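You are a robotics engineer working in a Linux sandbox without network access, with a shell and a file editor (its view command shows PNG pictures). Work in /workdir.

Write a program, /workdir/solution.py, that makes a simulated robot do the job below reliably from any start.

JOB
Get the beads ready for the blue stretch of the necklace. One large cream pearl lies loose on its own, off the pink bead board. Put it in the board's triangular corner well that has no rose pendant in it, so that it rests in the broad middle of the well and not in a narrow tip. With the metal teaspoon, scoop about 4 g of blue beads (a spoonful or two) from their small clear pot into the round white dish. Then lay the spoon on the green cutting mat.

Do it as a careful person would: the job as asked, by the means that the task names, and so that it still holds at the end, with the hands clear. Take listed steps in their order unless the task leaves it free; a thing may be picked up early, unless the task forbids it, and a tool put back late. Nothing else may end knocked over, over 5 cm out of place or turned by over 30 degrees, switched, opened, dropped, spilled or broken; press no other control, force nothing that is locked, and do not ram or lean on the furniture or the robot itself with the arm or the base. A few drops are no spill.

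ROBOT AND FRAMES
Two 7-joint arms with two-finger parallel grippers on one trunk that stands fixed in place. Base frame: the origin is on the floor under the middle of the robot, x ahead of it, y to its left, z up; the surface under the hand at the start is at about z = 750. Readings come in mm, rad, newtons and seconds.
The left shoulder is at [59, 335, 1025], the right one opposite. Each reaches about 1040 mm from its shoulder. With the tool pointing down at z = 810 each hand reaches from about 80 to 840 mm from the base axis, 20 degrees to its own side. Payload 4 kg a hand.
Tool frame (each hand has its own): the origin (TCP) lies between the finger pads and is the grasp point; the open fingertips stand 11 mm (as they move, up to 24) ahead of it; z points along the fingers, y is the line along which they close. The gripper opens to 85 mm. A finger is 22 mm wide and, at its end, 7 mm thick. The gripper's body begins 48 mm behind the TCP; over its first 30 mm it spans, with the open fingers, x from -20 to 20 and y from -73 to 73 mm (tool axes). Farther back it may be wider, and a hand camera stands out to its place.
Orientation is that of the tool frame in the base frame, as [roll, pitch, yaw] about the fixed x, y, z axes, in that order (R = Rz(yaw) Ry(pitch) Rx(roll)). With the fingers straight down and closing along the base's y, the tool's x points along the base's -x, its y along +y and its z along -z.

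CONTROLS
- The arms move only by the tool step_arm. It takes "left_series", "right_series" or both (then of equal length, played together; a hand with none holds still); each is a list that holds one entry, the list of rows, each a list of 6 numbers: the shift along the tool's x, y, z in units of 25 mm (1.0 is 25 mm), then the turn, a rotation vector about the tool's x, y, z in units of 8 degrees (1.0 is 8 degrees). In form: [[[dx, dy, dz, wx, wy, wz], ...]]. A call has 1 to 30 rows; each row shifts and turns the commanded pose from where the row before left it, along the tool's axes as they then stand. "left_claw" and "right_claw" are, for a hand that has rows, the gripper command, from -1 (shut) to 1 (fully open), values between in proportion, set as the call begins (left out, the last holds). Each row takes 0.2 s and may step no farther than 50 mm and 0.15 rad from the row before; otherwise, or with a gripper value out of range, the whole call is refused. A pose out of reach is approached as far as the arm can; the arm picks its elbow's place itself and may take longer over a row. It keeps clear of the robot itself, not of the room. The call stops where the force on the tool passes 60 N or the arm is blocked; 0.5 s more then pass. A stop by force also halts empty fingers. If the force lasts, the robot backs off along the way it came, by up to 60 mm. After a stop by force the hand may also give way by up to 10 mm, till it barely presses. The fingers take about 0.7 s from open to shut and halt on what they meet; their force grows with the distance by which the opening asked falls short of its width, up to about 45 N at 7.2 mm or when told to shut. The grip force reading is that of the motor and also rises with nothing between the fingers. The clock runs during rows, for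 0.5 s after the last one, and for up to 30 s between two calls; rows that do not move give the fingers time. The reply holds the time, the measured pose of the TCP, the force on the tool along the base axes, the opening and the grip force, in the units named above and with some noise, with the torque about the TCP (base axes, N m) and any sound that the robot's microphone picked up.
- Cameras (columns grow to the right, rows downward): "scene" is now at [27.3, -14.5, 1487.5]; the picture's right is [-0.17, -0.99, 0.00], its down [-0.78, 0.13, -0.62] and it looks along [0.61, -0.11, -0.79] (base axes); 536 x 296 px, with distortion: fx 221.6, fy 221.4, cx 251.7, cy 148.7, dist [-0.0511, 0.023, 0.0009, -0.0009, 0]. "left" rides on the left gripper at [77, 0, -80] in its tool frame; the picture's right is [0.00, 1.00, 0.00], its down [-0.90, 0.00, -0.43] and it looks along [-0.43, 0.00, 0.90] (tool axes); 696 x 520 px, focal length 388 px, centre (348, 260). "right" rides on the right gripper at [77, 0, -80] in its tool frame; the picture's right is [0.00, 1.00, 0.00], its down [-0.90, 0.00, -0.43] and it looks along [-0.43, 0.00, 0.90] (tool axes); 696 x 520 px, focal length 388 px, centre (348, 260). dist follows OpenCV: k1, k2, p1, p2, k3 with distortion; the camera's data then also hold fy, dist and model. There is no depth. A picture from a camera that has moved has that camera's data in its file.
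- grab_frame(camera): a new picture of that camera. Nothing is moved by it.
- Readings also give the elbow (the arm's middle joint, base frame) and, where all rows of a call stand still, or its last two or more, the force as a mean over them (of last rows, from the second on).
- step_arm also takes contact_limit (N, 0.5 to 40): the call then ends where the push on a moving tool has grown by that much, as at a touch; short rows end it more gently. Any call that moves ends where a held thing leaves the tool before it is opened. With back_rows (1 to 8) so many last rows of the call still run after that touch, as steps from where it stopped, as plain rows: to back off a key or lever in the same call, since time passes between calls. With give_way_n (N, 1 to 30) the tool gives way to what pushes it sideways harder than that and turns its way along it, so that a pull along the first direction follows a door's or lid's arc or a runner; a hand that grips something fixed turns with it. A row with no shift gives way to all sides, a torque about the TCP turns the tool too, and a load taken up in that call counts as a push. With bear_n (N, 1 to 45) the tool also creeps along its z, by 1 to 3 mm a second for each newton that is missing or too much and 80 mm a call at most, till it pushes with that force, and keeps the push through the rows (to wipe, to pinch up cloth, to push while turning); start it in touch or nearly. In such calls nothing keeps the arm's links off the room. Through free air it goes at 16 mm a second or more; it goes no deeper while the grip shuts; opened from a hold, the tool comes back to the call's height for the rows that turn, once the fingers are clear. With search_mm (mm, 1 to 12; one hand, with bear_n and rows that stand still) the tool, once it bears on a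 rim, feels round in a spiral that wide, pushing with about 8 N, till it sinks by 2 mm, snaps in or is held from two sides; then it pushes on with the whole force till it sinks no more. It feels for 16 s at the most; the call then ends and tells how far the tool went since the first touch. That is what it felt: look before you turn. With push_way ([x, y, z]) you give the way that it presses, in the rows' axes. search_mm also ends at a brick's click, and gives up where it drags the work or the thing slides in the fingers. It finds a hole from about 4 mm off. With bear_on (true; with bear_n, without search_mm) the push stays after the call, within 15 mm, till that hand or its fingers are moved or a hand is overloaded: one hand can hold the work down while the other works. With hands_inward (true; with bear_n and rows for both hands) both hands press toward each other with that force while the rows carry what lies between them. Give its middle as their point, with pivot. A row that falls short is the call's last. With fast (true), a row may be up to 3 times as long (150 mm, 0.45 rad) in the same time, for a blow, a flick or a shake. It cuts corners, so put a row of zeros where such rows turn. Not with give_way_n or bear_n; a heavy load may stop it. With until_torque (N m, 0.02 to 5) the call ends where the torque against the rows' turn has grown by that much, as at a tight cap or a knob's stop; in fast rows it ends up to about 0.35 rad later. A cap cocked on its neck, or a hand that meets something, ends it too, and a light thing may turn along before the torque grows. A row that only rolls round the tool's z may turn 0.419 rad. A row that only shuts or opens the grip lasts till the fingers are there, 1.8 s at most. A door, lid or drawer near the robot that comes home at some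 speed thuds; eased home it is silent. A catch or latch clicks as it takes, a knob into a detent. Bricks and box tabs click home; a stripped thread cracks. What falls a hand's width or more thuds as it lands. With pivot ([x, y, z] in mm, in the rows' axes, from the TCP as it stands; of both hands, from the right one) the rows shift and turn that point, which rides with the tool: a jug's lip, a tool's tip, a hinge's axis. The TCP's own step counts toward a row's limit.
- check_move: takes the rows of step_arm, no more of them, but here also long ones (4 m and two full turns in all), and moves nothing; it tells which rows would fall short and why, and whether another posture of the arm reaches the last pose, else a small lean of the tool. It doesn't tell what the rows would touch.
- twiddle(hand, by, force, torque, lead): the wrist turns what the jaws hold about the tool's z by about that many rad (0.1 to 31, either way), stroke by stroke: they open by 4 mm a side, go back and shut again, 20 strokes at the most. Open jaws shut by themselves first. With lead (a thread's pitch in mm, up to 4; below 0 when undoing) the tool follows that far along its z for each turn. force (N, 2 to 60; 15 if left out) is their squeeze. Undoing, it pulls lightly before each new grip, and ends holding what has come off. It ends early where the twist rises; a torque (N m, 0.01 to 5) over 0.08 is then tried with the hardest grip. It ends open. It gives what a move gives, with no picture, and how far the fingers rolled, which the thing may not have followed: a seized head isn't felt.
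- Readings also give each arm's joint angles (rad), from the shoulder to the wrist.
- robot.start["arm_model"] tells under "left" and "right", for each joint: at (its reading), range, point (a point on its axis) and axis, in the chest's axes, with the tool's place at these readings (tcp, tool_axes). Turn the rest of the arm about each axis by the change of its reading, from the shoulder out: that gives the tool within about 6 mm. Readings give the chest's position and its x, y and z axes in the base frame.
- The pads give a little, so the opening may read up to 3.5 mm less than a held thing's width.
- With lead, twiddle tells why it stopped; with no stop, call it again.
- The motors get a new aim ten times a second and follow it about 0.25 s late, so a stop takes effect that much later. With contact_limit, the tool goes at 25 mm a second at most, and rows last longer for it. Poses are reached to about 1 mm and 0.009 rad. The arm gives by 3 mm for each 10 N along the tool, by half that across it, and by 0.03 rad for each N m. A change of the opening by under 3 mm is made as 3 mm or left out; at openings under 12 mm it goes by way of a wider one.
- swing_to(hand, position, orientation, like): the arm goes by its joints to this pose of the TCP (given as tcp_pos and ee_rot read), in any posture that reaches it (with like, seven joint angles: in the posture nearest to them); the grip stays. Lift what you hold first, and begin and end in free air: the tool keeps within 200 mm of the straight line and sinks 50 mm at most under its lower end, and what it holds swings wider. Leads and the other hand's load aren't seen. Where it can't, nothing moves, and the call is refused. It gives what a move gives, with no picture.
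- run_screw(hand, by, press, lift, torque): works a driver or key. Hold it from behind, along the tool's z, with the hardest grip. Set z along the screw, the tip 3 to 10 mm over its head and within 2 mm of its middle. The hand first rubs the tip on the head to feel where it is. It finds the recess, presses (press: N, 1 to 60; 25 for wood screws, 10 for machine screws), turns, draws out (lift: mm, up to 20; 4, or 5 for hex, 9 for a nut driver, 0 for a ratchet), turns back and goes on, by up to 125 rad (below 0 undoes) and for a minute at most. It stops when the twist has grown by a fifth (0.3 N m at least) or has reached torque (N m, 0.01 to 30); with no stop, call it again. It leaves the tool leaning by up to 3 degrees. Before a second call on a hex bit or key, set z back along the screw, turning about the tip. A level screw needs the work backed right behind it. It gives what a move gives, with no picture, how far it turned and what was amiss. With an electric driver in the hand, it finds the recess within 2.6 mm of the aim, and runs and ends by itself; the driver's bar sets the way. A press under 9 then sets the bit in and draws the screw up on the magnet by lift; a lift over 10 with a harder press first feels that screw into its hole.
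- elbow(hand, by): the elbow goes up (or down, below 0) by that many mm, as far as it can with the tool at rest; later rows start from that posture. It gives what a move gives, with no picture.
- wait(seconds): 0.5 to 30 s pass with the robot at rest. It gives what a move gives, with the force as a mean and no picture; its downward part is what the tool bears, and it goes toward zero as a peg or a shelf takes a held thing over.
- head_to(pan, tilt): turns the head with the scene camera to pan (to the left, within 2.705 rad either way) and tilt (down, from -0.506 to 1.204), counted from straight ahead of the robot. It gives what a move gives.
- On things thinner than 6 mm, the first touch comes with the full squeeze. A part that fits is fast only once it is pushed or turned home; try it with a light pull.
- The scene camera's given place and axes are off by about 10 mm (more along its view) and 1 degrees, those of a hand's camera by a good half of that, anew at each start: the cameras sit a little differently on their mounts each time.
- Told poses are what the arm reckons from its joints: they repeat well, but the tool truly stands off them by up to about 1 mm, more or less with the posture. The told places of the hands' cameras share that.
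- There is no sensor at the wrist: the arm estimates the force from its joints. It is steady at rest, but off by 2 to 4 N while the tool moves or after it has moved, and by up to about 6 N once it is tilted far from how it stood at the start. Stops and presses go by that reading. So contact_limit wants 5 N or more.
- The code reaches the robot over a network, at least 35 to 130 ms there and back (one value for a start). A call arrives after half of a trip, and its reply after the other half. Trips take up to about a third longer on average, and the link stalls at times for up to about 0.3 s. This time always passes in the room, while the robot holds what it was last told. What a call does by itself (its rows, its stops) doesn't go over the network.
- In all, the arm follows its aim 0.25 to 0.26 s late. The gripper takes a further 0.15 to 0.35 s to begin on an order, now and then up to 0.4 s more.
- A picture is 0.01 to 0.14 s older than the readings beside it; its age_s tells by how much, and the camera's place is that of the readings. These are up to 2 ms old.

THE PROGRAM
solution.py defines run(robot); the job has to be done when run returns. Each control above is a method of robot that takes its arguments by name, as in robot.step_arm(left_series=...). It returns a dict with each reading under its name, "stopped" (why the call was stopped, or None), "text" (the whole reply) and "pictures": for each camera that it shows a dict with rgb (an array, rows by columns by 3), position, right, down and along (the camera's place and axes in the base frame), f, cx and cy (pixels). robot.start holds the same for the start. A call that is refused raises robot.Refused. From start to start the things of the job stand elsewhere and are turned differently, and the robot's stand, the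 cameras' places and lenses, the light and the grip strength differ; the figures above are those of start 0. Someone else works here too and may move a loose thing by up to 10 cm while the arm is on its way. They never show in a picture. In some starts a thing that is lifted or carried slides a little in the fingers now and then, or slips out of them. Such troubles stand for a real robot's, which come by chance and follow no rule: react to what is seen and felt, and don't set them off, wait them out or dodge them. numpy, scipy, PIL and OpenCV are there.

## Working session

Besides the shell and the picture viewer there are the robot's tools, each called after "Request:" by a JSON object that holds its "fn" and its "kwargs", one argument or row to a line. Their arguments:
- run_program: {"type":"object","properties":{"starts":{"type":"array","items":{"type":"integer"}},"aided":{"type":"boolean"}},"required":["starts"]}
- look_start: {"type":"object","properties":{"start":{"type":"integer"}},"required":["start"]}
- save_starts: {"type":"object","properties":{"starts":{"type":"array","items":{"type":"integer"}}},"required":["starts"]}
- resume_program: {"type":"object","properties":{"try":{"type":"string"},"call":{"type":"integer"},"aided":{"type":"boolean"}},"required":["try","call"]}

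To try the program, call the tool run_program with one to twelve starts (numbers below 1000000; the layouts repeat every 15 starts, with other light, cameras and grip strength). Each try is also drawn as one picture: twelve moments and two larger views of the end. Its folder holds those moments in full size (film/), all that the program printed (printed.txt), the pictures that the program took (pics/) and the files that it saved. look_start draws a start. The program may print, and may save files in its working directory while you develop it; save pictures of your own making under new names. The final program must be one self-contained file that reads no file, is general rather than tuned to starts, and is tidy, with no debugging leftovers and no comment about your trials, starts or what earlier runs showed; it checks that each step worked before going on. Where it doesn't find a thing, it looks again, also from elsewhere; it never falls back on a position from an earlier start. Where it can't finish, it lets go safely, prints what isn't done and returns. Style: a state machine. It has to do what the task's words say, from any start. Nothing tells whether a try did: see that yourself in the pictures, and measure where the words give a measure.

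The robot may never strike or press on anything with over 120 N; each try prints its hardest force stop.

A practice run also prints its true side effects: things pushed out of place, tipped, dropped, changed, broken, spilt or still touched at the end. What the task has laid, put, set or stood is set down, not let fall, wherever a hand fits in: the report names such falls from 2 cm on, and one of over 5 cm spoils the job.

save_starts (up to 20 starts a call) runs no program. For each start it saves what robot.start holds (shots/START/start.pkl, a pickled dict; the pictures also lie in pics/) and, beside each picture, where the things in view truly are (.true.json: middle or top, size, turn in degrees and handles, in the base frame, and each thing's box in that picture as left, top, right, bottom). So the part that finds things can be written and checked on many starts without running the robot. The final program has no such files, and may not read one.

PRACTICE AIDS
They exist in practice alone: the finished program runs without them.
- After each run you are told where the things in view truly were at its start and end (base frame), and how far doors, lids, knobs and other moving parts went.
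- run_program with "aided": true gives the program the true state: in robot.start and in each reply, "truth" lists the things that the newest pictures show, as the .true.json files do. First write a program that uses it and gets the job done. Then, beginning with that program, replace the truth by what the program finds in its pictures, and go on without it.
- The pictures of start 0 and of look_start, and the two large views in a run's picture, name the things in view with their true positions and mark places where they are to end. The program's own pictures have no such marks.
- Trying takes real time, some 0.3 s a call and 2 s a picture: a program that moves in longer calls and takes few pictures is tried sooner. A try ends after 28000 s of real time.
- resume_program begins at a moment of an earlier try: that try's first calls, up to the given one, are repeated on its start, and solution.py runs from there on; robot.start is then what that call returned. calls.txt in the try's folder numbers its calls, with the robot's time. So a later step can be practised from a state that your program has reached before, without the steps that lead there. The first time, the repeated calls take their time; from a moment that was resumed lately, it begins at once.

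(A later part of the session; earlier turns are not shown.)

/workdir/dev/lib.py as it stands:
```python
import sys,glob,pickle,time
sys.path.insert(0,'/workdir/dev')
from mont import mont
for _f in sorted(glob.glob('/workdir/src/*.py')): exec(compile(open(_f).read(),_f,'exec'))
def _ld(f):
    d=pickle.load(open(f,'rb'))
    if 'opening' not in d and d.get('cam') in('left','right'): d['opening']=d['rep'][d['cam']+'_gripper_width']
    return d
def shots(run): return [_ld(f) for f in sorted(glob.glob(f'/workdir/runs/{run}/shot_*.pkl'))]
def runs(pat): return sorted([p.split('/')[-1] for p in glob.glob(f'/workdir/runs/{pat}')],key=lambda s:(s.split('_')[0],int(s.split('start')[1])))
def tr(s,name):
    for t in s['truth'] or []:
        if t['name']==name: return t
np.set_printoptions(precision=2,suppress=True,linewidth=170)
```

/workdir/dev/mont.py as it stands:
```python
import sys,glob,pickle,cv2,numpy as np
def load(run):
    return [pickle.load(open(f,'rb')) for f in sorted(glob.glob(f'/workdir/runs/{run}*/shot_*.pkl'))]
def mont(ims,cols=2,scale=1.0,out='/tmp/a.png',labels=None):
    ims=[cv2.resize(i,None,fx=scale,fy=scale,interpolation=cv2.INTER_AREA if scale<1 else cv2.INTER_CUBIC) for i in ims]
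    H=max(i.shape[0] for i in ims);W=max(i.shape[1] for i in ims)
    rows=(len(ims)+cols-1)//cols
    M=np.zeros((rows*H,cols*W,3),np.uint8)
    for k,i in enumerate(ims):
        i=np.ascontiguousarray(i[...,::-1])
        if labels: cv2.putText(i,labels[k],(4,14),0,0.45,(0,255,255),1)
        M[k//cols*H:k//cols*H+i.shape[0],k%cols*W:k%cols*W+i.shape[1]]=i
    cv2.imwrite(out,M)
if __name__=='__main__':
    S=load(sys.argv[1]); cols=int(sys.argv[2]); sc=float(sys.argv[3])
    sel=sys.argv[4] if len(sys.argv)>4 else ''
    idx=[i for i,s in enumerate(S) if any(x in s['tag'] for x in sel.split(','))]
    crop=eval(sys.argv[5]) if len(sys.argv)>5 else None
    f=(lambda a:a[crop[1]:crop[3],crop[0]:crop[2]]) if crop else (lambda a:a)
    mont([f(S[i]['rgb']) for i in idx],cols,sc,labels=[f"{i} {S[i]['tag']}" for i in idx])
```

View /tmp/a.png

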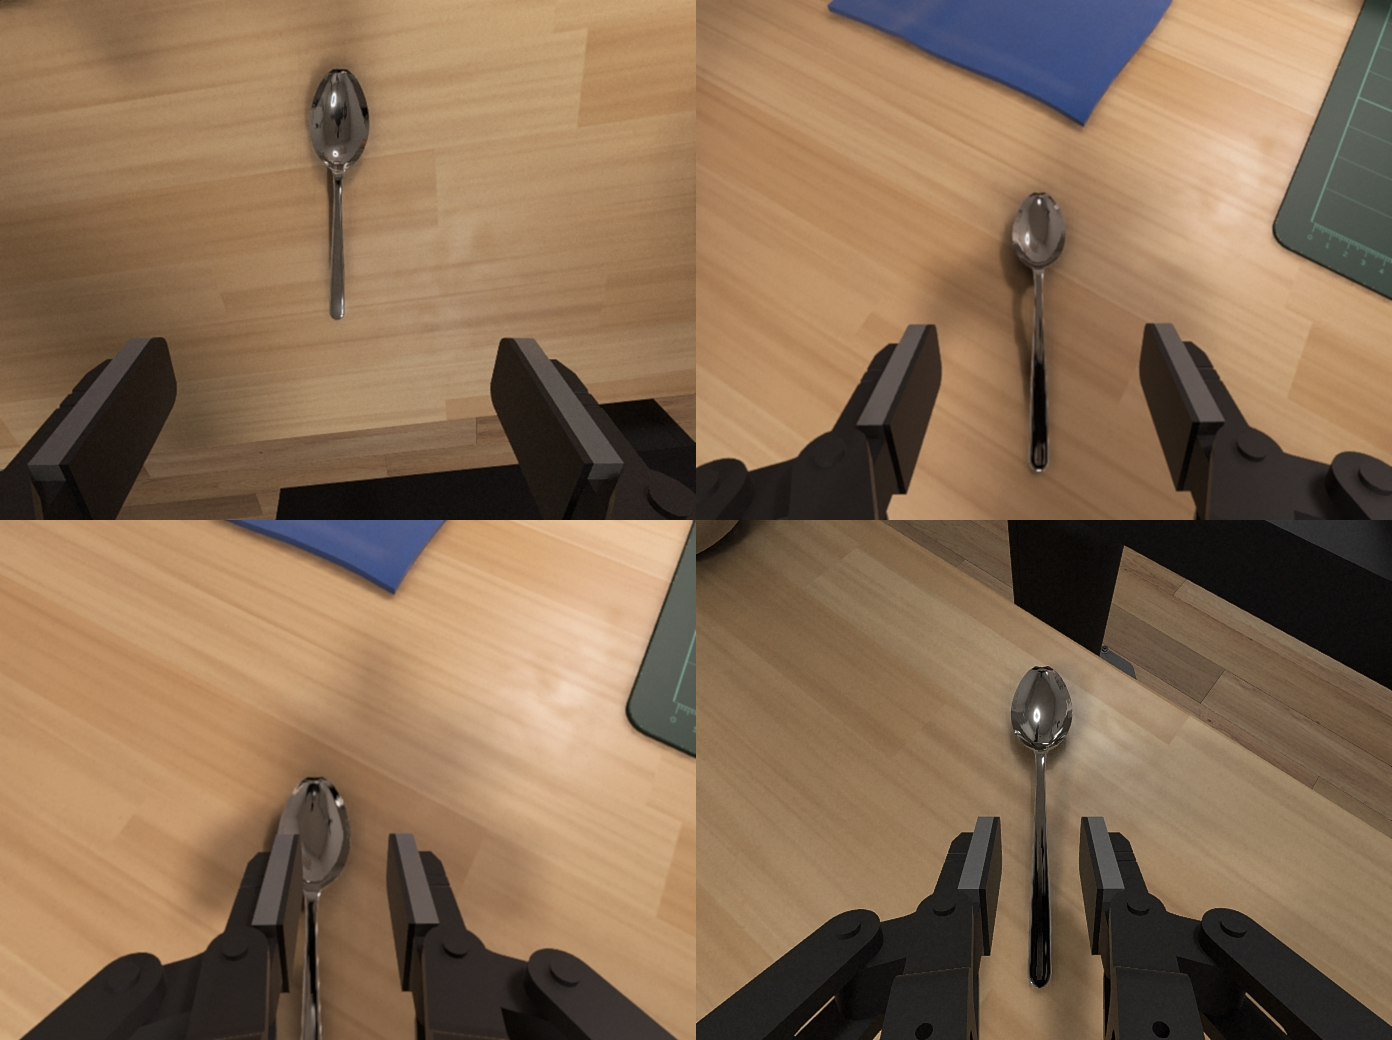

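View /tmp/b.png

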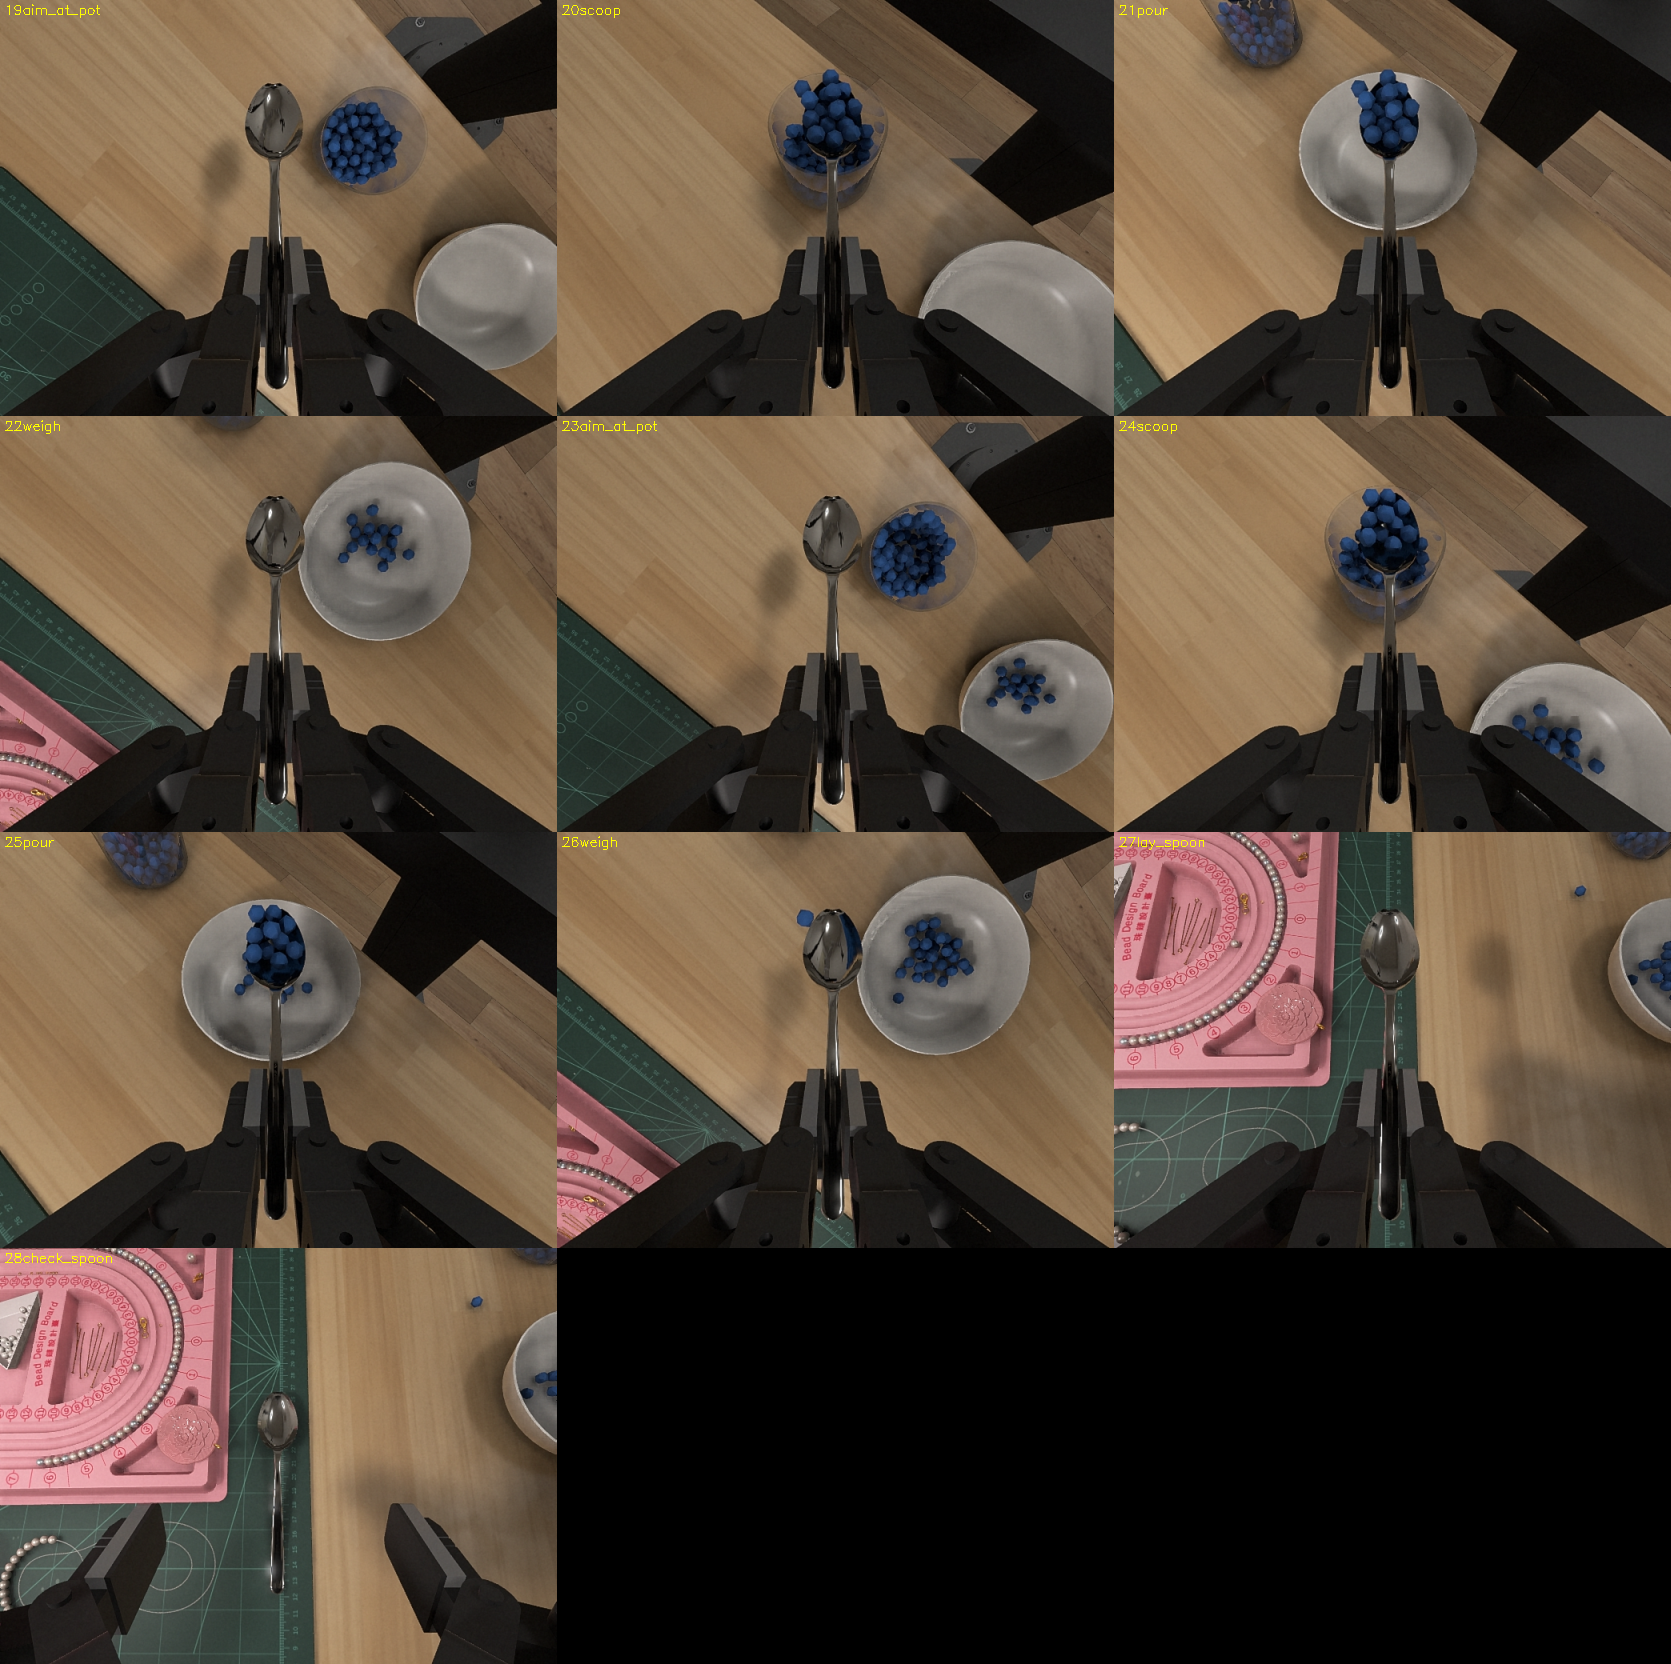

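```bash
cd /workdir && python3 - <<'E'
exec(open('/workdir/dev/lib.py').read())
S=shots('018_start5')
for i in (19,22,23,26,27):
    print(i)
    for t in S[i]['truth']: print('   ',t)
E
grep -rl "0.23" dev/*.py | head; ls dev
```

```text
19
    {'name': '8 mm cream pearl bead', 'centre': [689.0, -145.0, 759.0], 'size': [8.0, 8.0, 8.0], 'yaw': -89.0, 'tilt': 31, 'foot_top_z': [754.0, 765.0]}
    {'name': 'bead board corner well', 'top': [693.0, -145.0, 755.0], 'size': [22.0, 22.0], 'yaw': -89.0}
    {'name': 'teaspoon', 'centre': [456.0, -192.0, 857.0], 'size': [140.0, 29.0, 14.0], 'yaw': -134.0, 'tilt': 30, 'foot_top_z': [816.0, 898.0], 'handles': [[468.0, -179.0, 866.0]]}
    {'name': 'pot of blue beads', 'centre': [392.0, -174.0, 780.0], 'size': [62.0, 60.0, 60.0], 'yaw': -34.0, 'tilt': 0, 'foot_top_z': [750.0, 810.0]}
    {'name': 'sorting dish', 'centre': [398.0, -21.0, 766.0], 'size': [116.0, 113.0, 31.0], 'yaw': -89.0, 'tilt': 0, 'foot_top_z': [750.0, 781.0]}
    {'name': 'cutting mat', 'centre': [818.0, -50.0, 751.0], 'size': [620.0, 450.0, 3.0], 'yaw': -90.0, 'tilt': 0, 'foot_top_z': [750.0, 753.0]}
    {'name': 'gold lobster clasp', 'centre': [684.0, -128.0, 757.0], 'size': [11.0, 7.0, 2.0], 'yaw': -134.0, 'tilt': 0, 'foot_top_z': [755.0, 758.0]}
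    {'name': 'cream pearl bead', 'centre': [697.0, -91.0, 766.0], 'size': [6.0, 6.0, 6.0], 'yaw': -100.0, 'tilt': 89, 'foot_top_z': [763.0, 769.0]}
    {'name': 'blue pearl bead', 'centre': [699.0, -96.0, 766.0], 'size': [6.0, 6.0, 6.0], 'yaw': -75.0, 'tilt': 75, 'foot_top_z': [762.0, 770.0]}
    {'name': 'cream pearl bead', 'centre': [695.0, -85.0, 766.0], 'size': [6.0, 6.0, 6.0], 'yaw': -46.0, 'tilt': 94, 'foot_top_z': [762.0, 770.0]}
    {'name': 'cream pearl bead', 'centre': [701.0, -101.0, 766.0], 'size': [6.0, 6.0, 6.0], 'yaw': -88.0, 'tilt': 102, 'foot_top_z': [763.0, 770.0]}
    {'name': 'blue pearl bead', 'centre': [694.0, -79.0, 766.0], 'size': [6.0, 6.0, 6.0], 'yaw': -80.0, 'tilt': 96, 'foot_top_z': [763.0, 770.0]}
    {'name': 'cream pearl bead', 'centre': [704.0, -106.0, 766.0], 'size': [6.0, 6.0, 6.0], 'yaw': -79.0, 'tilt': 77, 'foot_top_z': [763.0, 770.0]}
    {'name': 'cream pearl bead', 'centre': [693.0, -74.0, 766.0], 'size': [6.0, 6.0, 6.0], 'yaw': 6.0, 'tilt': 106, 'foot_top_z': [762.0, 771.0]}
    {'name': 'blue pearl bead', 'centre': [707.0, -111.0, 766.0], 'size': [6.0, 6.0, 6.0], 'yaw': 47.0, 'tilt': 118, 'foot_top_z': [762.0, 771.0]}
    {'name': 'cream pearl bead', 'centre': [692.0, -68.0, 766.0], 'size': [6.0, 6.0, 6.0], 'yaw': -94.0, 'tilt': 35, 'foot_top_z': [762.0, 771.0]}
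22
    {'name': '8 mm cream pearl bead', 'centre': [689.0, -145.0, 759.0], 'size': [8.0, 8.0, 8.0], 'yaw': -89.0, 'tilt': 31, 'foot_top_z': [754.0, 765.0]}
    {'name': 'bead board corner well', 'top': [693.0, -145.0, 755.0], 'size': [22.0, 22.0], 'yaw': -89.0}
    {'name': 'teaspoon', 'centre': [473.0, -51.0, 855.0], 'size': [140.0, 29.0, 14.0], 'yaw': -136.0, 'tilt': 31, 'foot_top_z': [813.0, 897.0], 'handles': [[485.0, -39.0, 865.0]]}
    {'name': 'pot of blue beads', 'centre': [389.0, -173.0, 780.0], 'size': [62.0, 60.0, 60.0], 'yaw': -36.0, 'tilt': 0, 'foot_top_z': [750.0, 810.0]}
    {'name': 'sorting dish', 'centre': [398.0, -21.0, 766.0], 'size': [116.0, 113.0, 31.0], 'yaw': -89.0, 'tilt': 0, 'foot_top_z': [750.0, 781.0]}
    {'name': 'cutting mat', 'centre': [818.0, -50.0, 751.0], 'size': [620.0, 450.0, 3.0], 'yaw': -90.0, 'tilt': 0, 'foot_top_z': [750.0, 753.0]}
    {'name': 'rose pendant', 'centre': [678.0, 12.0, 769.0], 'size': [44.0, 47.0, 7.0], 'yaw': -89.0, 'tilt': 0, 'foot_top_z': [766.0, 773.0]}
    {'name': 'cream pearl bead', 'centre': [692.0, -51.0, 766.0], 'size': [6.0, 6.0, 6.0], 'yaw': -154.0, 'tilt': 90, 'foot_top_z': [763.0, 770.0]}
    {'name': 'cream pearl bead', 'centre': [692.0, -57.0, 766.0], 'size': [6.0, 6.0, 6.0], 'yaw': -147.0, 'tilt': 114, 'foot_top_z': [762.0, 771.0]}
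    {'name': 'cream pearl bead', 'centre': [693.0, -46.0, 766.0], 'size': [6.0, 6.0, 6.0], 'yaw': -67.0, 'tilt': 88, 'foot_top_z': [763.0, 770.0]}
    {'name': 'cream pearl bead', 'centre': [692.0, -63.0, 766.0], 'size': [6.0, 6.0, 6.0], 'yaw': -4.0, 'tilt': 127, 'foot_top_z': [762.0, 771.0]}
    {'name': 'blue pearl bead', 'centre': [694.0, -40.0, 766.0], 'size': [6.0, 6.0, 6.0], 'yaw': -121.0, 'tilt': 102, 'foot_top_z': [762.0, 771.0]}
    {'name': 'cream pearl bead', 'centre': [692.0, -68.0, 766.0], 'size': [6.0, 6.0, 6.0], 'yaw': -94.0, 'tilt': 35, 'foot_top_z': [762.0, 771.0]}
    {'name': 'cream pearl bead', 'centre': [695.0, -35.0, 766.0], 'size': [6.0, 6.0, 6.0], 'yaw': -75.0, 'tilt': 89, 'foot_top_z': [763.0, 770.0]}
    {'name': 'cream pearl bead', 'centre': [693.0, -74.0, 766.0], 'size': [6.0, 6.0, 6.0], 'yaw': 6.0, 'tilt': 106, 'foot_top_z': [762.0, 771.0]}
    {'name': 'cream pearl bead', 'centre': [697.0, -29.0, 766.0], 'size': [6.0, 6.0, 6.0], 'yaw': -88.0, 'tilt': 70, 'foot_top_z': [763.0, 770.0]}
23
    {'name': '8 mm cream pearl bead', 'centre': [689.0, -145.0, 759.0], 'size': [8.0, 8.0, 8.0], 'yaw': -89.0, 'tilt': 31, 'foot_top_z': [754.0, 765.0]}
    {'name': 'bead board corner well', 'top': [693.0, -145.0, 755.0], 'size': [22.0, 22.0], 'yaw': -89.0}
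    {'name': 'teaspoon', 'centre': [449.0, -189.0, 856.0], 'size': [140.0, 29.0, 14.0], 'yaw': -136.0, 'tilt': 30, 'foot_top_z': [814.0, 897.0], 'handles': [[461.0, -177.0, 865.0]]}
    {'name': 'pot of blue beads', 'centre': [389.0, -173.0, 780.0], 'size': [62.0, 60.0, 60.0], 'yaw': -36.0, 'tilt': 0, 'foot_top_z': [750.0, 810.0]}
    {'name': 'sorting dish', 'centre': [398.0, -21.0, 766.0], 'size': [116.0, 113.0, 31.0], 'yaw': -89.0, 'tilt': 0, 'foot_top_z': [750.0, 781.0]}
    {'name': 'cutting mat', 'centre': [818.0, -50.0, 751.0], 'size': [620.0, 450.0, 3.0], 'yaw': -90.0, 'tilt': 0, 'foot_top_z': [750.0, 753.0]}
    {'name': 'gold lobster clasp', 'centre': [684.0, -128.0, 757.0], 'size': [11.0, 7.0, 2.0], 'yaw': -134.0, 'tilt': 0, 'foot_top_z': [755.0, 758.0]}
    {'name': 'cream pearl bead', 'centre': [697.0, -91.0, 766.0], 'size': [6.0, 6.0, 6.0], 'yaw': -100.0, 'tilt': 89, 'foot_top_z': [763.0, 769.0]}
    {'name': 'blue pearl bead', 'centre': [699.0, -96.0, 766.0], 'size': [6.0, 6.0, 6.0], 'yaw': -75.0, 'tilt': 75, 'foot_top_z': [762.0, 770.0]}
    {'name': 'cream pearl bead', 'centre': [695.0, -85.0, 766.0], 'size': [6.0, 6.0, 6.0], 'yaw': -46.0, 'tilt': 94, 'foot_top_z': [762.0, 770.0]}
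    {'name': 'cream pearl bead', 'centre': [701.0, -101.0, 766.0], 'size': [6.0, 6.0, 6.0], 'yaw': -88.0, 'tilt': 102, 'foot_top_z': [763.0, 770.0]}
    {'name': 'blue pearl bead', 'centre': [694.0, -79.0, 766.0], 'size': [6.0, 6.0, 6.0], 'yaw': -80.0, 'tilt': 96, 'foot_top_z': [763.0, 770.0]}
    {'name': 'cream pearl bead', 'centre': [704.0, -106.0, 766.0], 'size': [6.0, 6.0, 6.0], 'yaw': -79.0, 'tilt': 77, 'foot_top_z': [763.0, 770.0]}
    {'name': 'cream pearl bead', 'centre': [693.0, -74.0, 766.0], 'size': [6.0, 6.0, 6.0], 'yaw': 6.0, 'tilt': 106, 'foot_top_z': [762.0, 771.0]}
    {'name': 'blue pearl bead', 'centre': [707.0, -111.0, 766.0], 'size': [6.0, 6.0, 6.0], 'yaw': 47.0, 'tilt': 118, 'foot_top_z': [762.0, 771.0]}
    {'name': 'cream pearl bead', 'centre': [692.0, -68.0, 766.0], 'size': [6.0, 6.0, 6.0], 'yaw': -94.0, 'tilt': 35, 'foot_top_z': [762.0, 771.0]}
26
    {'name': '8 mm cream pearl bead', 'centre': [689.0, -145.0, 759.0], 'size': [8.0, 8.0, 8.0], 'yaw': -89.0, 'tilt': 31, 'foot_top_z': [754.0, 765.0]}
    {'name': 'bead board corner well', 'top': [693.0, -145.0, 755.0], 'size': [22.0, 22.0], 'yaw': -89.0}
    {'name': 'teaspoon', 'centre': [474.0, -52.0, 855.0], 'size': [140.0, 29.0, 14.0], 'yaw': -135.0, 'tilt': 31, 'foot_top_z': [813.0, 897.0], 'handles': [[486.0, -40.0, 865.0]]}
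    {'name': 'pot of blue beads', 'centre': [386.0, -174.0, 780.0], 'size': [62.0, 60.0, 60.0], 'yaw': -37.0, 'tilt': 0, 'foot_top_z': [750.0, 810.0]}
    {'name': 'sorting dish', 'centre': [398.0, -21.0, 766.0], 'size': [116.0, 113.0, 31.0], 'yaw': -89.0, 'tilt': 0, 'foot_top_z': [750.0, 781.0]}
    {'name': 'cutting mat', 'centre': [818.0, -50.0, 751.0], 'size': [620.0, 450.0, 3.0], 'yaw': -90.0, 'tilt': 0, 'foot_top_z': [750.0, 753.0]}
    {'name': 'rose pendant', 'centre': [678.0, 12.0, 769.0], 'size': [44.0, 47.0, 7.0], 'yaw': -89.0, 'tilt': 0, 'foot_top_z': [766.0, 773.0]}
    {'name': 'cream pearl bead', 'centre': [692.0, -51.0, 766.0], 'size': [6.0, 6.0, 6.0], 'yaw': -154.0, 'tilt': 90, 'foot_top_z': [763.0, 770.0]}
    {'name': 'cream pearl bead', 'centre': [692.0, -57.0, 766.0], 'size': [6.0, 6.0, 6.0], 'yaw': -147.0, 'tilt': 114, 'foot_top_z': [762.0, 771.0]}
    {'name': 'cream pearl bead', 'centre': [693.0, -46.0, 766.0], 'size': [6.0, 6.0, 6.0], 'yaw': -67.0, 'tilt': 88, 'foot_top_z': [763.0, 770.0]}
    {'name': 'cream pearl bead', 'centre': [692.0, -63.0, 766.0], 'size': [6.0, 6.0, 6.0], 'yaw': -4.0, 'tilt': 127, 'foot_top_z': [762.0, 771.0]}
    {'name': 'blue pearl bead', 'centre': [694.0, -40.0, 766.0], 'size': [6.0, 6.0, 6.0], 'yaw': -121.0, 'tilt': 102, 'foot_top_z': [762.0, 771.0]}
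    {'name': 'cream pearl bead', 'centre': [692.0, -68.0, 766.0], 'size': [6.0, 6.0, 6.0], 'yaw': -94.0, 'tilt': 35, 'foot_top_z': [762.0, 771.0]}
    {'name': 'cream pearl bead', 'centre': [695.0, -35.0, 766.0], 'size': [6.0, 6.0, 6.0], 'yaw': -75.0, 'tilt': 89, 'foot_top_z': [763.0, 770.0]}
    {'name': 'cream pearl bead', 'centre': [693.0, -74.0, 766.0], 'size': [6.0, 6.0, 6.0], 'yaw': 6.0, 'tilt': 106, 'foot_top_z': [762.0, 771.0]}
    {'name': 'cream pearl bead', 'centre': [697.0, -29.0, 766.0], 'size': [6.0, 6.0, 6.0], 'yaw': -88.0, 'tilt': 70, 'foot_top_z': [763.0, 770.0]}
27
    {'name': '8 mm cream pearl bead', 'centre': [689.0, -145.0, 759.0], 'size': [8.0, 8.0, 8.0], 'yaw': -89.0, 'tilt': 31, 'foot_top_z': [754.0, 765.0]}
    {'name': 'bead board corner well', 'top': [693.0, -145.0, 755.0], 'size': [22.0, 22.0], 'yaw': -89.0}
    {'name': 'teaspoon', 'centre': [615.0, 50.0, 828.0], 'size': [140.0, 29.0, 14.0], 'yaw': -90.0, 'tilt': 1, 'foot_top_z': [820.0, 837.0], 'handles': [[615.0, 69.0, 829.0]]}
    {'name': 'pot of blue beads', 'centre': [386.0, -174.0, 780.0], 'size': [62.0, 60.0, 60.0], 'yaw': -37.0, 'tilt': 0, 'foot_top_z': [750.0, 810.0]}
    {'name': 'sorting dish', 'centre': [398.0, -21.0, 766.0], 'size': [116.0, 113.0, 31.0], 'yaw': -89.0, 'tilt': 0, 'foot_top_z': [750.0, 781.0]}
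    {'name': 'cutting mat', 'centre': [818.0, -50.0, 751.0], 'size': [620.0, 450.0, 3.0], 'yaw': -90.0, 'tilt': 0, 'foot_top_z': [750.0, 753.0]}
    {'name': 'rose pendant', 'centre': [678.0, 12.0, 769.0], 'size': [44.0, 47.0, 7.0], 'yaw': -89.0, 'tilt': 0, 'foot_top_z': [766.0, 773.0]}
    {'name': 'cream pearl bead', 'centre': [714.0, 0.0, 766.0], 'size': [6.0, 6.0, 6.0], 'yaw': -87.0, 'tilt': 22, 'foot_top_z': [762.0, 770.0]}
    {'name': 'blue pearl bead', 'centre': [718.0, 5.0, 766.0], 'size': [6.0, 6.0, 6.0], 'yaw': -86.0, 'tilt': 103, 'foot_top_z': [763.0, 770.0]}
    {'name': 'cream pearl bead', 'centre': [710.0, -4.0, 766.0], 'size': [6.0, 6.0, 6.0], 'yaw': -61.0, 'tilt': 71, 'foot_top_z': [762.0, 771.0]}
    {'name': 'blue pearl bead', 'centre': [707.0, -9.0, 766.0], 'size': [6.0, 6.0, 6.0], 'yaw': -91.0, 'tilt': 55, 'foot_top_z': [763.0, 770.0]}
    {'name': 'cream pearl bead', 'centre': [722.0, 8.0, 766.0], 'size': [6.0, 6.0, 6.0], 'yaw': -46.0, 'tilt': 97, 'foot_top_z': [762.0, 771.0]}
    {'name': 'cream pearl bead', 'centre': [726.0, 12.0, 766.0], 'size': [6.0, 6.0, 6.0], 'yaw': 176.0, 'tilt': 100, 'foot_top_z': [762.0, 770.0]}
    {'name': 'cream pearl bead', 'centre': [704.0, -14.0, 766.0], 'size': [6.0, 6.0, 6.0], 'yaw': -88.0, 'tilt': 22, 'foot_top_z': [762.0, 770.0]}
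    {'name': 'blue pearl bead', 'centre': [731.0, 15.0, 766.0], 'size': [6.0, 6.0, 6.0], 'yaw': -127.0, 'tilt': 79, 'foot_top_z': [763.0, 770.0]}
    {'name': 'cream pearl bead', 'centre': [701.0, -19.0, 766.0], 'size': [6.0, 6.0, 6.0], 'yaw': -46.0, 'tilt': 80, 'foot_top_z': [762.0, 771.0]}
dev/e6.py
base.py
build.sh
e1.py
e10.py
e11.py
e12.py
e13.py
e2.py
e20.py
e3.py
e4.py
e5.py
e6.py
e7.py
e8.py
e9.py
hook.py
lib.py
mont.py
mounts.pkl
own.py
reach.py
side.py
```

```bash
cd /workdir && python3 - <<'E'
exec(open('/workdir/dev/lib.py').read())
S=shots('018_start5')
mont([S[i]['rgb'][60:220,270:430] for i in (19,20,21,22,24,25,26,27)],4,2.6,labels=[str(i)+S[i]['tag'] for i in (19,20,21,22,24,25,26,27)])
E
```

```text
(no output)
```

View /tmp/a.png

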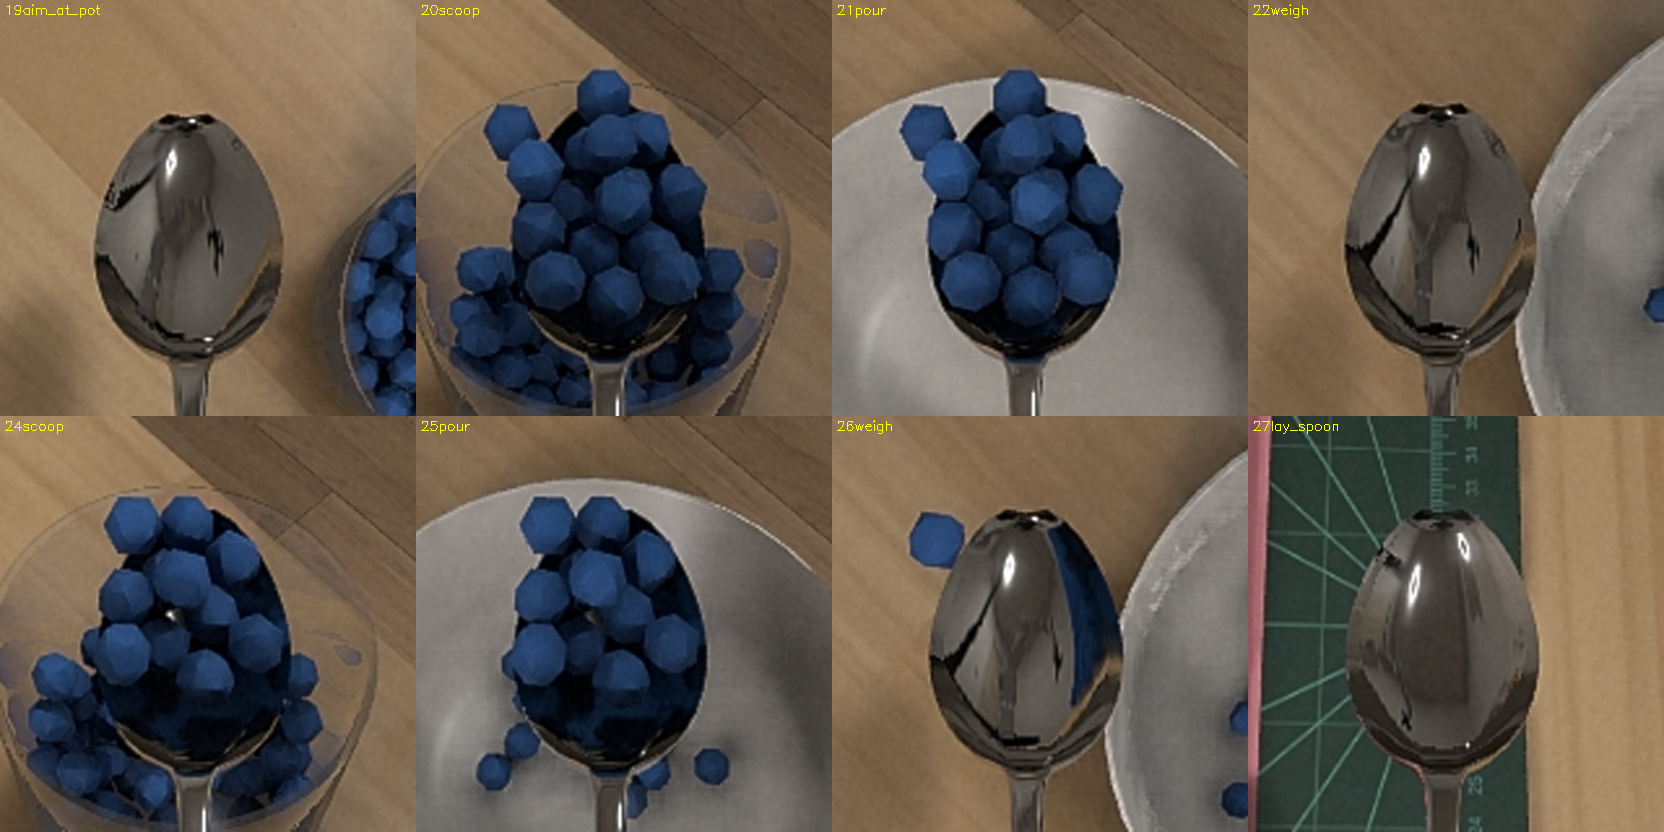

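```bash
cd /workdir && grep -rn -i -E "[0-9] ?g\b|spil|gram" runs/*/printed.txt runs/*/calls.txt runs/*/log.txt 2>/dev/null | head -20; ls runs; cat dev/e6.py | head -60; ls shots | head -30; cat shots/0/pics/*scene*.true.json 2>/dev/null | head -c 1500
```

```text
002_start0
003_start0
004_start2
005_start2
006_start2
007_start2
008_start2
009_start4
010_start4
011_start4
012_start4
013_start7
014_start7
015_start13
016_start6
017_start0
017_start1
017_start2
017_start3
017_start4
017_start5
017_start6
017_start7
018_start13
018_start5
def run(robot):
    b = Bot(robot)
    R2 = tool(-35, 55, False); ax = uv(-35); side = np.cross([0, 0, 1], ax)
    c = np.array([712., -790, 768]) - 5*ax
    b.go('right', c + [0,0,90], R2, claw=-1)
    for k,(a,d) in enumerate([(c-45*side, c+45*side),(c-35*ax, c+35*ax),(c+20*side-35*ax, c+20*side+35*ax),(c-20*side-35*ax, c-20*side+35*ax),(c-45*side-15*ax, c+45*side-15*ax),(c-45*side+15*ax, c+45*side+15*ax)]):
        b.path('right', [(a+[0,0,60],R2),(a+[0,0,35],R2)], step=15)
        b.path('right', [(d+[0,0,35],R2),(d+[0,0,60],R2)], step=8)
    b.go('right', c + [0,0,90], R2, claw=1)
    for p,dd in ((80,230),(88,180)):
        R = tool(-35, p, False)
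        print(b.go('right', look_from([700,-800,768], R, dd), R)); b.shot('right', 'display')
0
1
10
11
12
13
14
15
16
17
18
19
2
3
4
5
6
7
8
9
{"time_s": 0.0, "things": [{"name": "8 mm cream pearl bead", "centre": [600.0, -210.0, 754.0], "size": [8.0, 8.0, 8.0], "yaw": -90.0, "tilt": 0, "foot_top_z": [750.0, 758.0]}, {"name": "bead board corner well", "top": [744.0, -142.0, 755.0], "size": [22.0, 22.0], "yaw": -90.0}, {"name": "teaspoon", "centre": [517.0, 340.0, 757.0], "size": [140.0, 29.0, 14.0], "yaw": 59.0, "tilt": 0, "foot_top_z": [750.0, 764.0], "handles": [[507.0, 323.0, 757.0]], "box": [112, 175, 145, 190]}, {"name": "pot of blue beads", "centre": [591.0, -285.0, 780.0], "size": [62.0, 60.0, 60.0], "yaw": 110.0, "tilt": 0, "foot_top_z": [750.0, 810.0], "box": [279, 132, 295, 152]}, {"name": "sorting dish", "centre": [424.0, 78.0, 766.0], "size": [116.0, 113.0, 31.0], "yaw": -162.0, "tilt": 0, "foot_top_z": [750.0, 781.0], "box": [183, 177, 217, 208]}, {"name": "cutting mat", "centre": [868.0, -50.0, 751.0], "size": [620.0, 450.0, 3.0], "yaw": -90.0, "tilt": 0, "foot_top_z": [750.0, 753.0], "box": [155, 79, 298, 154]}, {"name": "rose pendant", "centre": [730.0, 15.0, 769.0], "size": [44.0, 47.0, 7.0], "yaw": -90.0, "tilt": 0, "foot_top_z": [766.0, 773.0], "box": [207, 125, 217, 133]}, {"name": "beading line spool", "centre": [821.0, 166.0, 773.0], "size": [49.0, 49.0, 40.0], "yaw": -90.0, "tilt": 0, "foot_top_z": [753.0, 793.0], "box": [171, 111, 182, 124]}]}
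```

```bash
cd /workdir && for f in e4 e5 e7 e8 e9; do echo "== $f"; head -c 1500 dev/$f.py; done; for r in runs/00[4-9]* runs/01[0-2]*; do echo "== $r"; tail -n 4 $r/printed.txt | cut -c1-250; done
```

```text
== e4
def run(robot):
    b = Bot(robot)
    R = tool(-35, 80, False)
    print(b.go('right', look_from([640,-800,768], R, 250), R)); b.shot('right', 'display')
    if robot.start['time'] > 80:
        d = np.array(truth(robot.start)['sorting dish']['centre'])
        for a,p in ((0,115.5),(0,90),(60,90),(-60,90)):
            R = tool(a, p, False)
            b.go('left', look_from(d-[25,-15,10], R, 165), R); b.shot('left', 'dish')
== e5
def run(robot):
    b = Bot(robot)
    R2 = tool(-35, 55, False); sc = np.array([710., -800, 768 + 35])
    b.go('right', sc + [0, 0, 1], R2, step=15); b.grip('right', 55)
    b.go('right', sc + [0, 0, 100], R2, step=15)
    ax = uv(-35); side = np.cross([0, 0, 1], ax)
    off = -(30 * side + np.array([0, 0, 25.]))
    def at(lip, ang):
        Q = Rot.from_rotvec(-ax * np.radians(ang)).as_matrix()
        return (np.array(lip) + Q @ off + [0, 0, 50 * max(0, 1 - ang / 70)], Q @ R2)
    pts = [at([740, -810, 822], a) for a in range(0, 91, 10)]
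    print(b.path('right', pts, turn=0.1))
    way = [[740,-830],[740,-780],[715,-780],[715,-830],[690,-830],[690,-780],[665,-780],[665,-820]]
    print(b.path('right', [at(w+[822], 94+2*i) for i,w in enumerate(way)], step=6))
    print(b.path('right', [at([665,-820,850], a) for a in range(100,-1,-10)]))
    print(b.go('right', [600, -640, 900], tool(-30,55,False)))
    print(b.go('right', [520, -640, 786], tool(-30,75,False)@np.eye(3) if False else tool(-30,55,False), step=15)); b.grip('right',85)
    b.go('right', [520, -640, 920])
    for p in (80,90):
        R = tool(-35, p, False)
        print(b.go('right', look_from([680,-800,768], R, 230), R)); b.shot('right', 'display')
    R = tool(-50, 110, False)
    print(b.go('right', look_from([520,-640,790], R, 180), R)); b.shot('right', 'pot')
== e7
def run(robot):
    b = Bot(robot)
    now = lambda n: truth(b.last)[n]
    al = 45
    def plan():
        t = now('teaspoon'); sp = np.array(t['centre']); u = uv(t['yaw'])
        R = tool(t['yaw'], al)
        corner = sp - 28 * u; corner[2] = 750
        return corner - R @ np.array([-11, 0, 24.]), R
    # turn the hand the right way round
    for k in range(2):
        g, R = plan()
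        k_ = Kin(robot.start, 'left'); 
        if k == 0:
            q, e = k_.ik(g + [0,0,80], R, [0.3,0.6,0,1.7,0,0.2,0]); print(q.round(2), e)
            try:
                b.last = robot.swing_to(hand='left', position=list(g + [0,0,80]), orientation=list(Rot.from_matrix(R).as_euler('xyz')), like=list(q))
            except robot.Refused as ex: print('refused', ex)
            print(b.last['text'])
        print(b.go('left', g + [0, 0, 40], R, claw=-0.3))
    b.shot('left', 'above')
    g, R = plan()
    print(b.go('left', g + [0, 0, 8], R, step=12))
    print(b.go('left', g + [0, 0, -6], R, step=2, contact_limit=6), b.last['left_contact_force'])
    for k in range(4):
        b.last = robot.wait(seconds=0.5); print(b.pose('left')[0] - g, b.last['left_contact_force'])
        if k<3: b.play('left', [list(R.T @ [0,0,0.5] / 25) + [0,0,0]])
    b.shot('left', 'down')
    print(b.grip('left', 0), b.last['left_gripper_force'], b.last['left_contact_force'], b.pose('left')[0] - g)
    b.shot('left', 'gripped')
    b.go('left', g + [0, 0, 100], R, step=15); b.shot('left', 'held')
    print(no== e8
def run(robot):
    b = Bot(robot)
    now = lambda n: truth(b.last)[n]
    g, R = b.pose('left')
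    Rr = tool(80, 42, False)
    k_ = Kin(robot.start, 'right'); p = look_from([490,365,790], Rr, 240)
    q, e = k_.ik(p, Rr, robot.start['right_joint angles']); print(q.round(2), e, p)
    print(b.path('right', [(p+[0,-100,100], Rr),(p, Rr)])); b.shot('right','side')
    for dz in (5, 15, 30, 60, 100):
        b.go('left', g + [0, 0, dz], R, step=10); b.shot('right', 'side%d'%dz); t = now('teaspoon')
        print(dz, t['centre'], t['tilt'], b.last['left_gripper_width'], b.last['left_gripper_force'])
== e9
def run(robot):
    b = Bot(robot)
    now = lambda n: truth(b.last)[n]
    b.go('right', [500,-250,950], tool(60,60,False))
    pick_spoon(b, robot)
    b.shot('left','held')
    R = tool(-30, 45); p = np.array([490., -20, 900])
    print(b.go('left', p, R)); print(now('teaspoon'), b.pose('left'))
    Rr = tool(60, 25.5, False)
    mid = p + 45 * uv(-30) + [0,0,-18]
    print(b.go('right', look_from(mid, Rr, 230), Rr)); b.shot('right', 'side')
    print(b.go('right', look_from(mid+20*uv(-30), Rr, 170), Rr)); b.shot('right', 'side'); b.shot('left','held')
    print(b.last['text'])
== runs/004_start2
(array([ 0.8,  0.5, 17.2]), array([-1.55424899, -0.39776166, -0.05053014]))
(array([ 0.5,  0. , -0.3]), array([ 0.1774617 , -0.20390759,  0.0849697 ]))
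{'name': 'pot of blue beads', 'centre': [708.0, -799.0, 798.0], 'size': [62.0, 60.0, 60.0], 'yaw': 42.0, 'tilt': 0, 'foot_top_z': [768.0, 828.0]}
[{'name': 'bead board corner well', 'top': [644.0, -92.0, 755.0], 'size': [22.0, 22.0], 'yaw': -90.0}, {'name': 'teaspoon', 'centre': [481.0, 440.0, 757.0], 'size': [140.0, 29.0, 14.0], 'yaw': 57.0, 'tilt': 0, 'foot_top_z': [750.0, 764.0], 'handles':
== runs/005_start2
(array([ 0.423287  , -0.40572797, -0.61927379]), array([ 0.07832767, -0.43757286, -0.04246761]))
== runs/006_start2
(array([-2.476713  , -0.60572797,  1.48072621]), array([-0.0504647 ,  0.28204145,  0.15211861]))
== runs/007_start2
(array([0.5, 0.2, 0.4]), array([-0.14988097,  0.07761746, -0.1177278 ]))
(array([0.00974391, 0.95572662, 0.36336496]), array([0.28220476, 0.04954284, 0.0510042 ]))
(array([-10.46636774,   8.27271475,  -3.098     ]), array([-3.52438272, -5.08625   ,  0.13134323]))
(array([-0.43431437,  0.15410822,  0.33783908]), array([-0.07040182, -0.10036286, -0.29393594]))
== runs/008_start2
(array([ 0.00974391, -1.54427338,  0.06336496]), array([-0.04031968, -0.21425821,  0.0316195 ]))
(array([-27.54126532,  17.46831318,  31.09933803]), array([-3.88053937, -5.47290524, -0.10203104]))
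== runs/009_start4
right joints allow a turn about the tool's z of: [6.109, -1.396]
chest position: [-0.1, -0.1, 1024.8]
chest axes: [[1.0, 0.0, 0.0], [0.0, 1.0, 0.0], [0.0, 0.0, 1.0]]
head pan, tilt: [-0.199, 1.018]
== runs/010_start4
30 [498.0, 355.0, 788.0] 1 7.6 39.9
  stopped: stopped in row 3 (left hand): the held thing left the tool; the commanded pose is now the measured one
60 [490.0, 376.0, 757.0] 10 0.0 32.2
100 [491.0, 376.0, 757.0] 13 0.0 31.7
== runs/011_start4
right joints allow a turn about the tool's z of: [5.934, -1.571]
chest position: [-0.1, -0.1, 1024.8]
chest axes: [[1.0, 0.0, 0.0], [0.0, 1.0, 0.0], [0.0, 0.0, 1.0]]
head pan, tilt: [-0.199, 1.018]
== runs/012_start4
(24, 22, 39) pot [531.0, -141.0, 780.0] 0 spoon [504.0, -127.0, 815.0] 44 [-1.1, 1.5, -0.3]
(24, 34, 30) pot [531.0, -141.0, 780.0] 0 spoon [498.0, -123.0, 818.0] 37 [-0.5, 1.0, -0.5]
(24, 48, 17) pot [531.0, -141.0, 780.0] 0 spoon [493.0, -120.0, 818.0] 27 [-1.1, 1.0, 0.1]
(24, 66, 3) pot [531.0, -141.0, 780.0] 0 spoon [490.0, -118.0, 819.0] 21 [-1.4, 2.3, 1.1]
```

```bash
cd /workdir && python3 - <<'E'
exec(open('/workdir/dev/lib.py').read())
ims=[];lab=[]
for r in runs('00[4-8]*'):
    for i,s in enumerate(shots(r)):
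        print(r,i,s['tag'])
        if s['tag'] in('display',): ims.append(s['rgb']); lab.append(f'{r} {i}')
mont(ims,3,0.8,labels=lab)
E
```

```text
004_start2 0 spoon_side
004_start2 1 spoon_top
004_start2 2 pot_pre
004_start2 3 pot_held
004_start2 4 weigh_full
004_start2 5 poured
004_start2 6 weigh_rest
004_start2 7 dish
005_start2 0 display
006_start2 0 display
006_start2 1 dish
006_start2 2 dish
006_start2 3 dish
006_start2 4 dish
007_start2 0 display
007_start2 1 display
007_start2 2 pot
008_start2 0 display
008_start2 1 display
```

View /tmp/a.png

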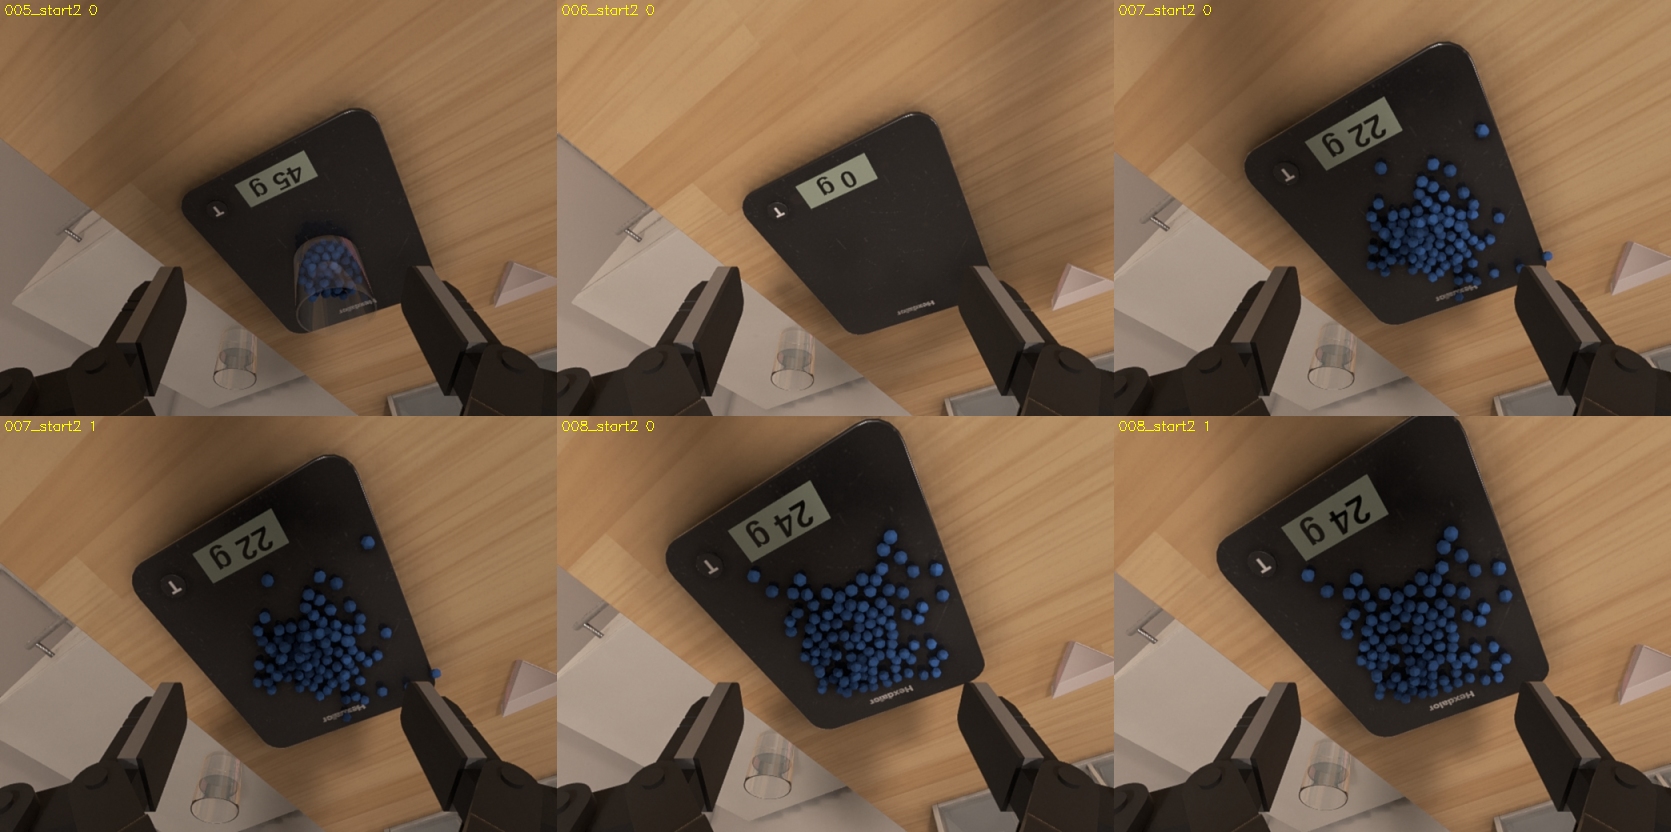

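```bash
cd /workdir && python3 - <<'E'
exec(open('/workdir/dev/lib.py').read())
s=shots('008_start2')[1]
im=s['rgb'][120:370,220:510].astype(np.float32)
im=np.clip(255*(im/140)**0.8,0,255).astype(np.uint8)
mont([im],1,5)
E
```

```text
(no output)
```

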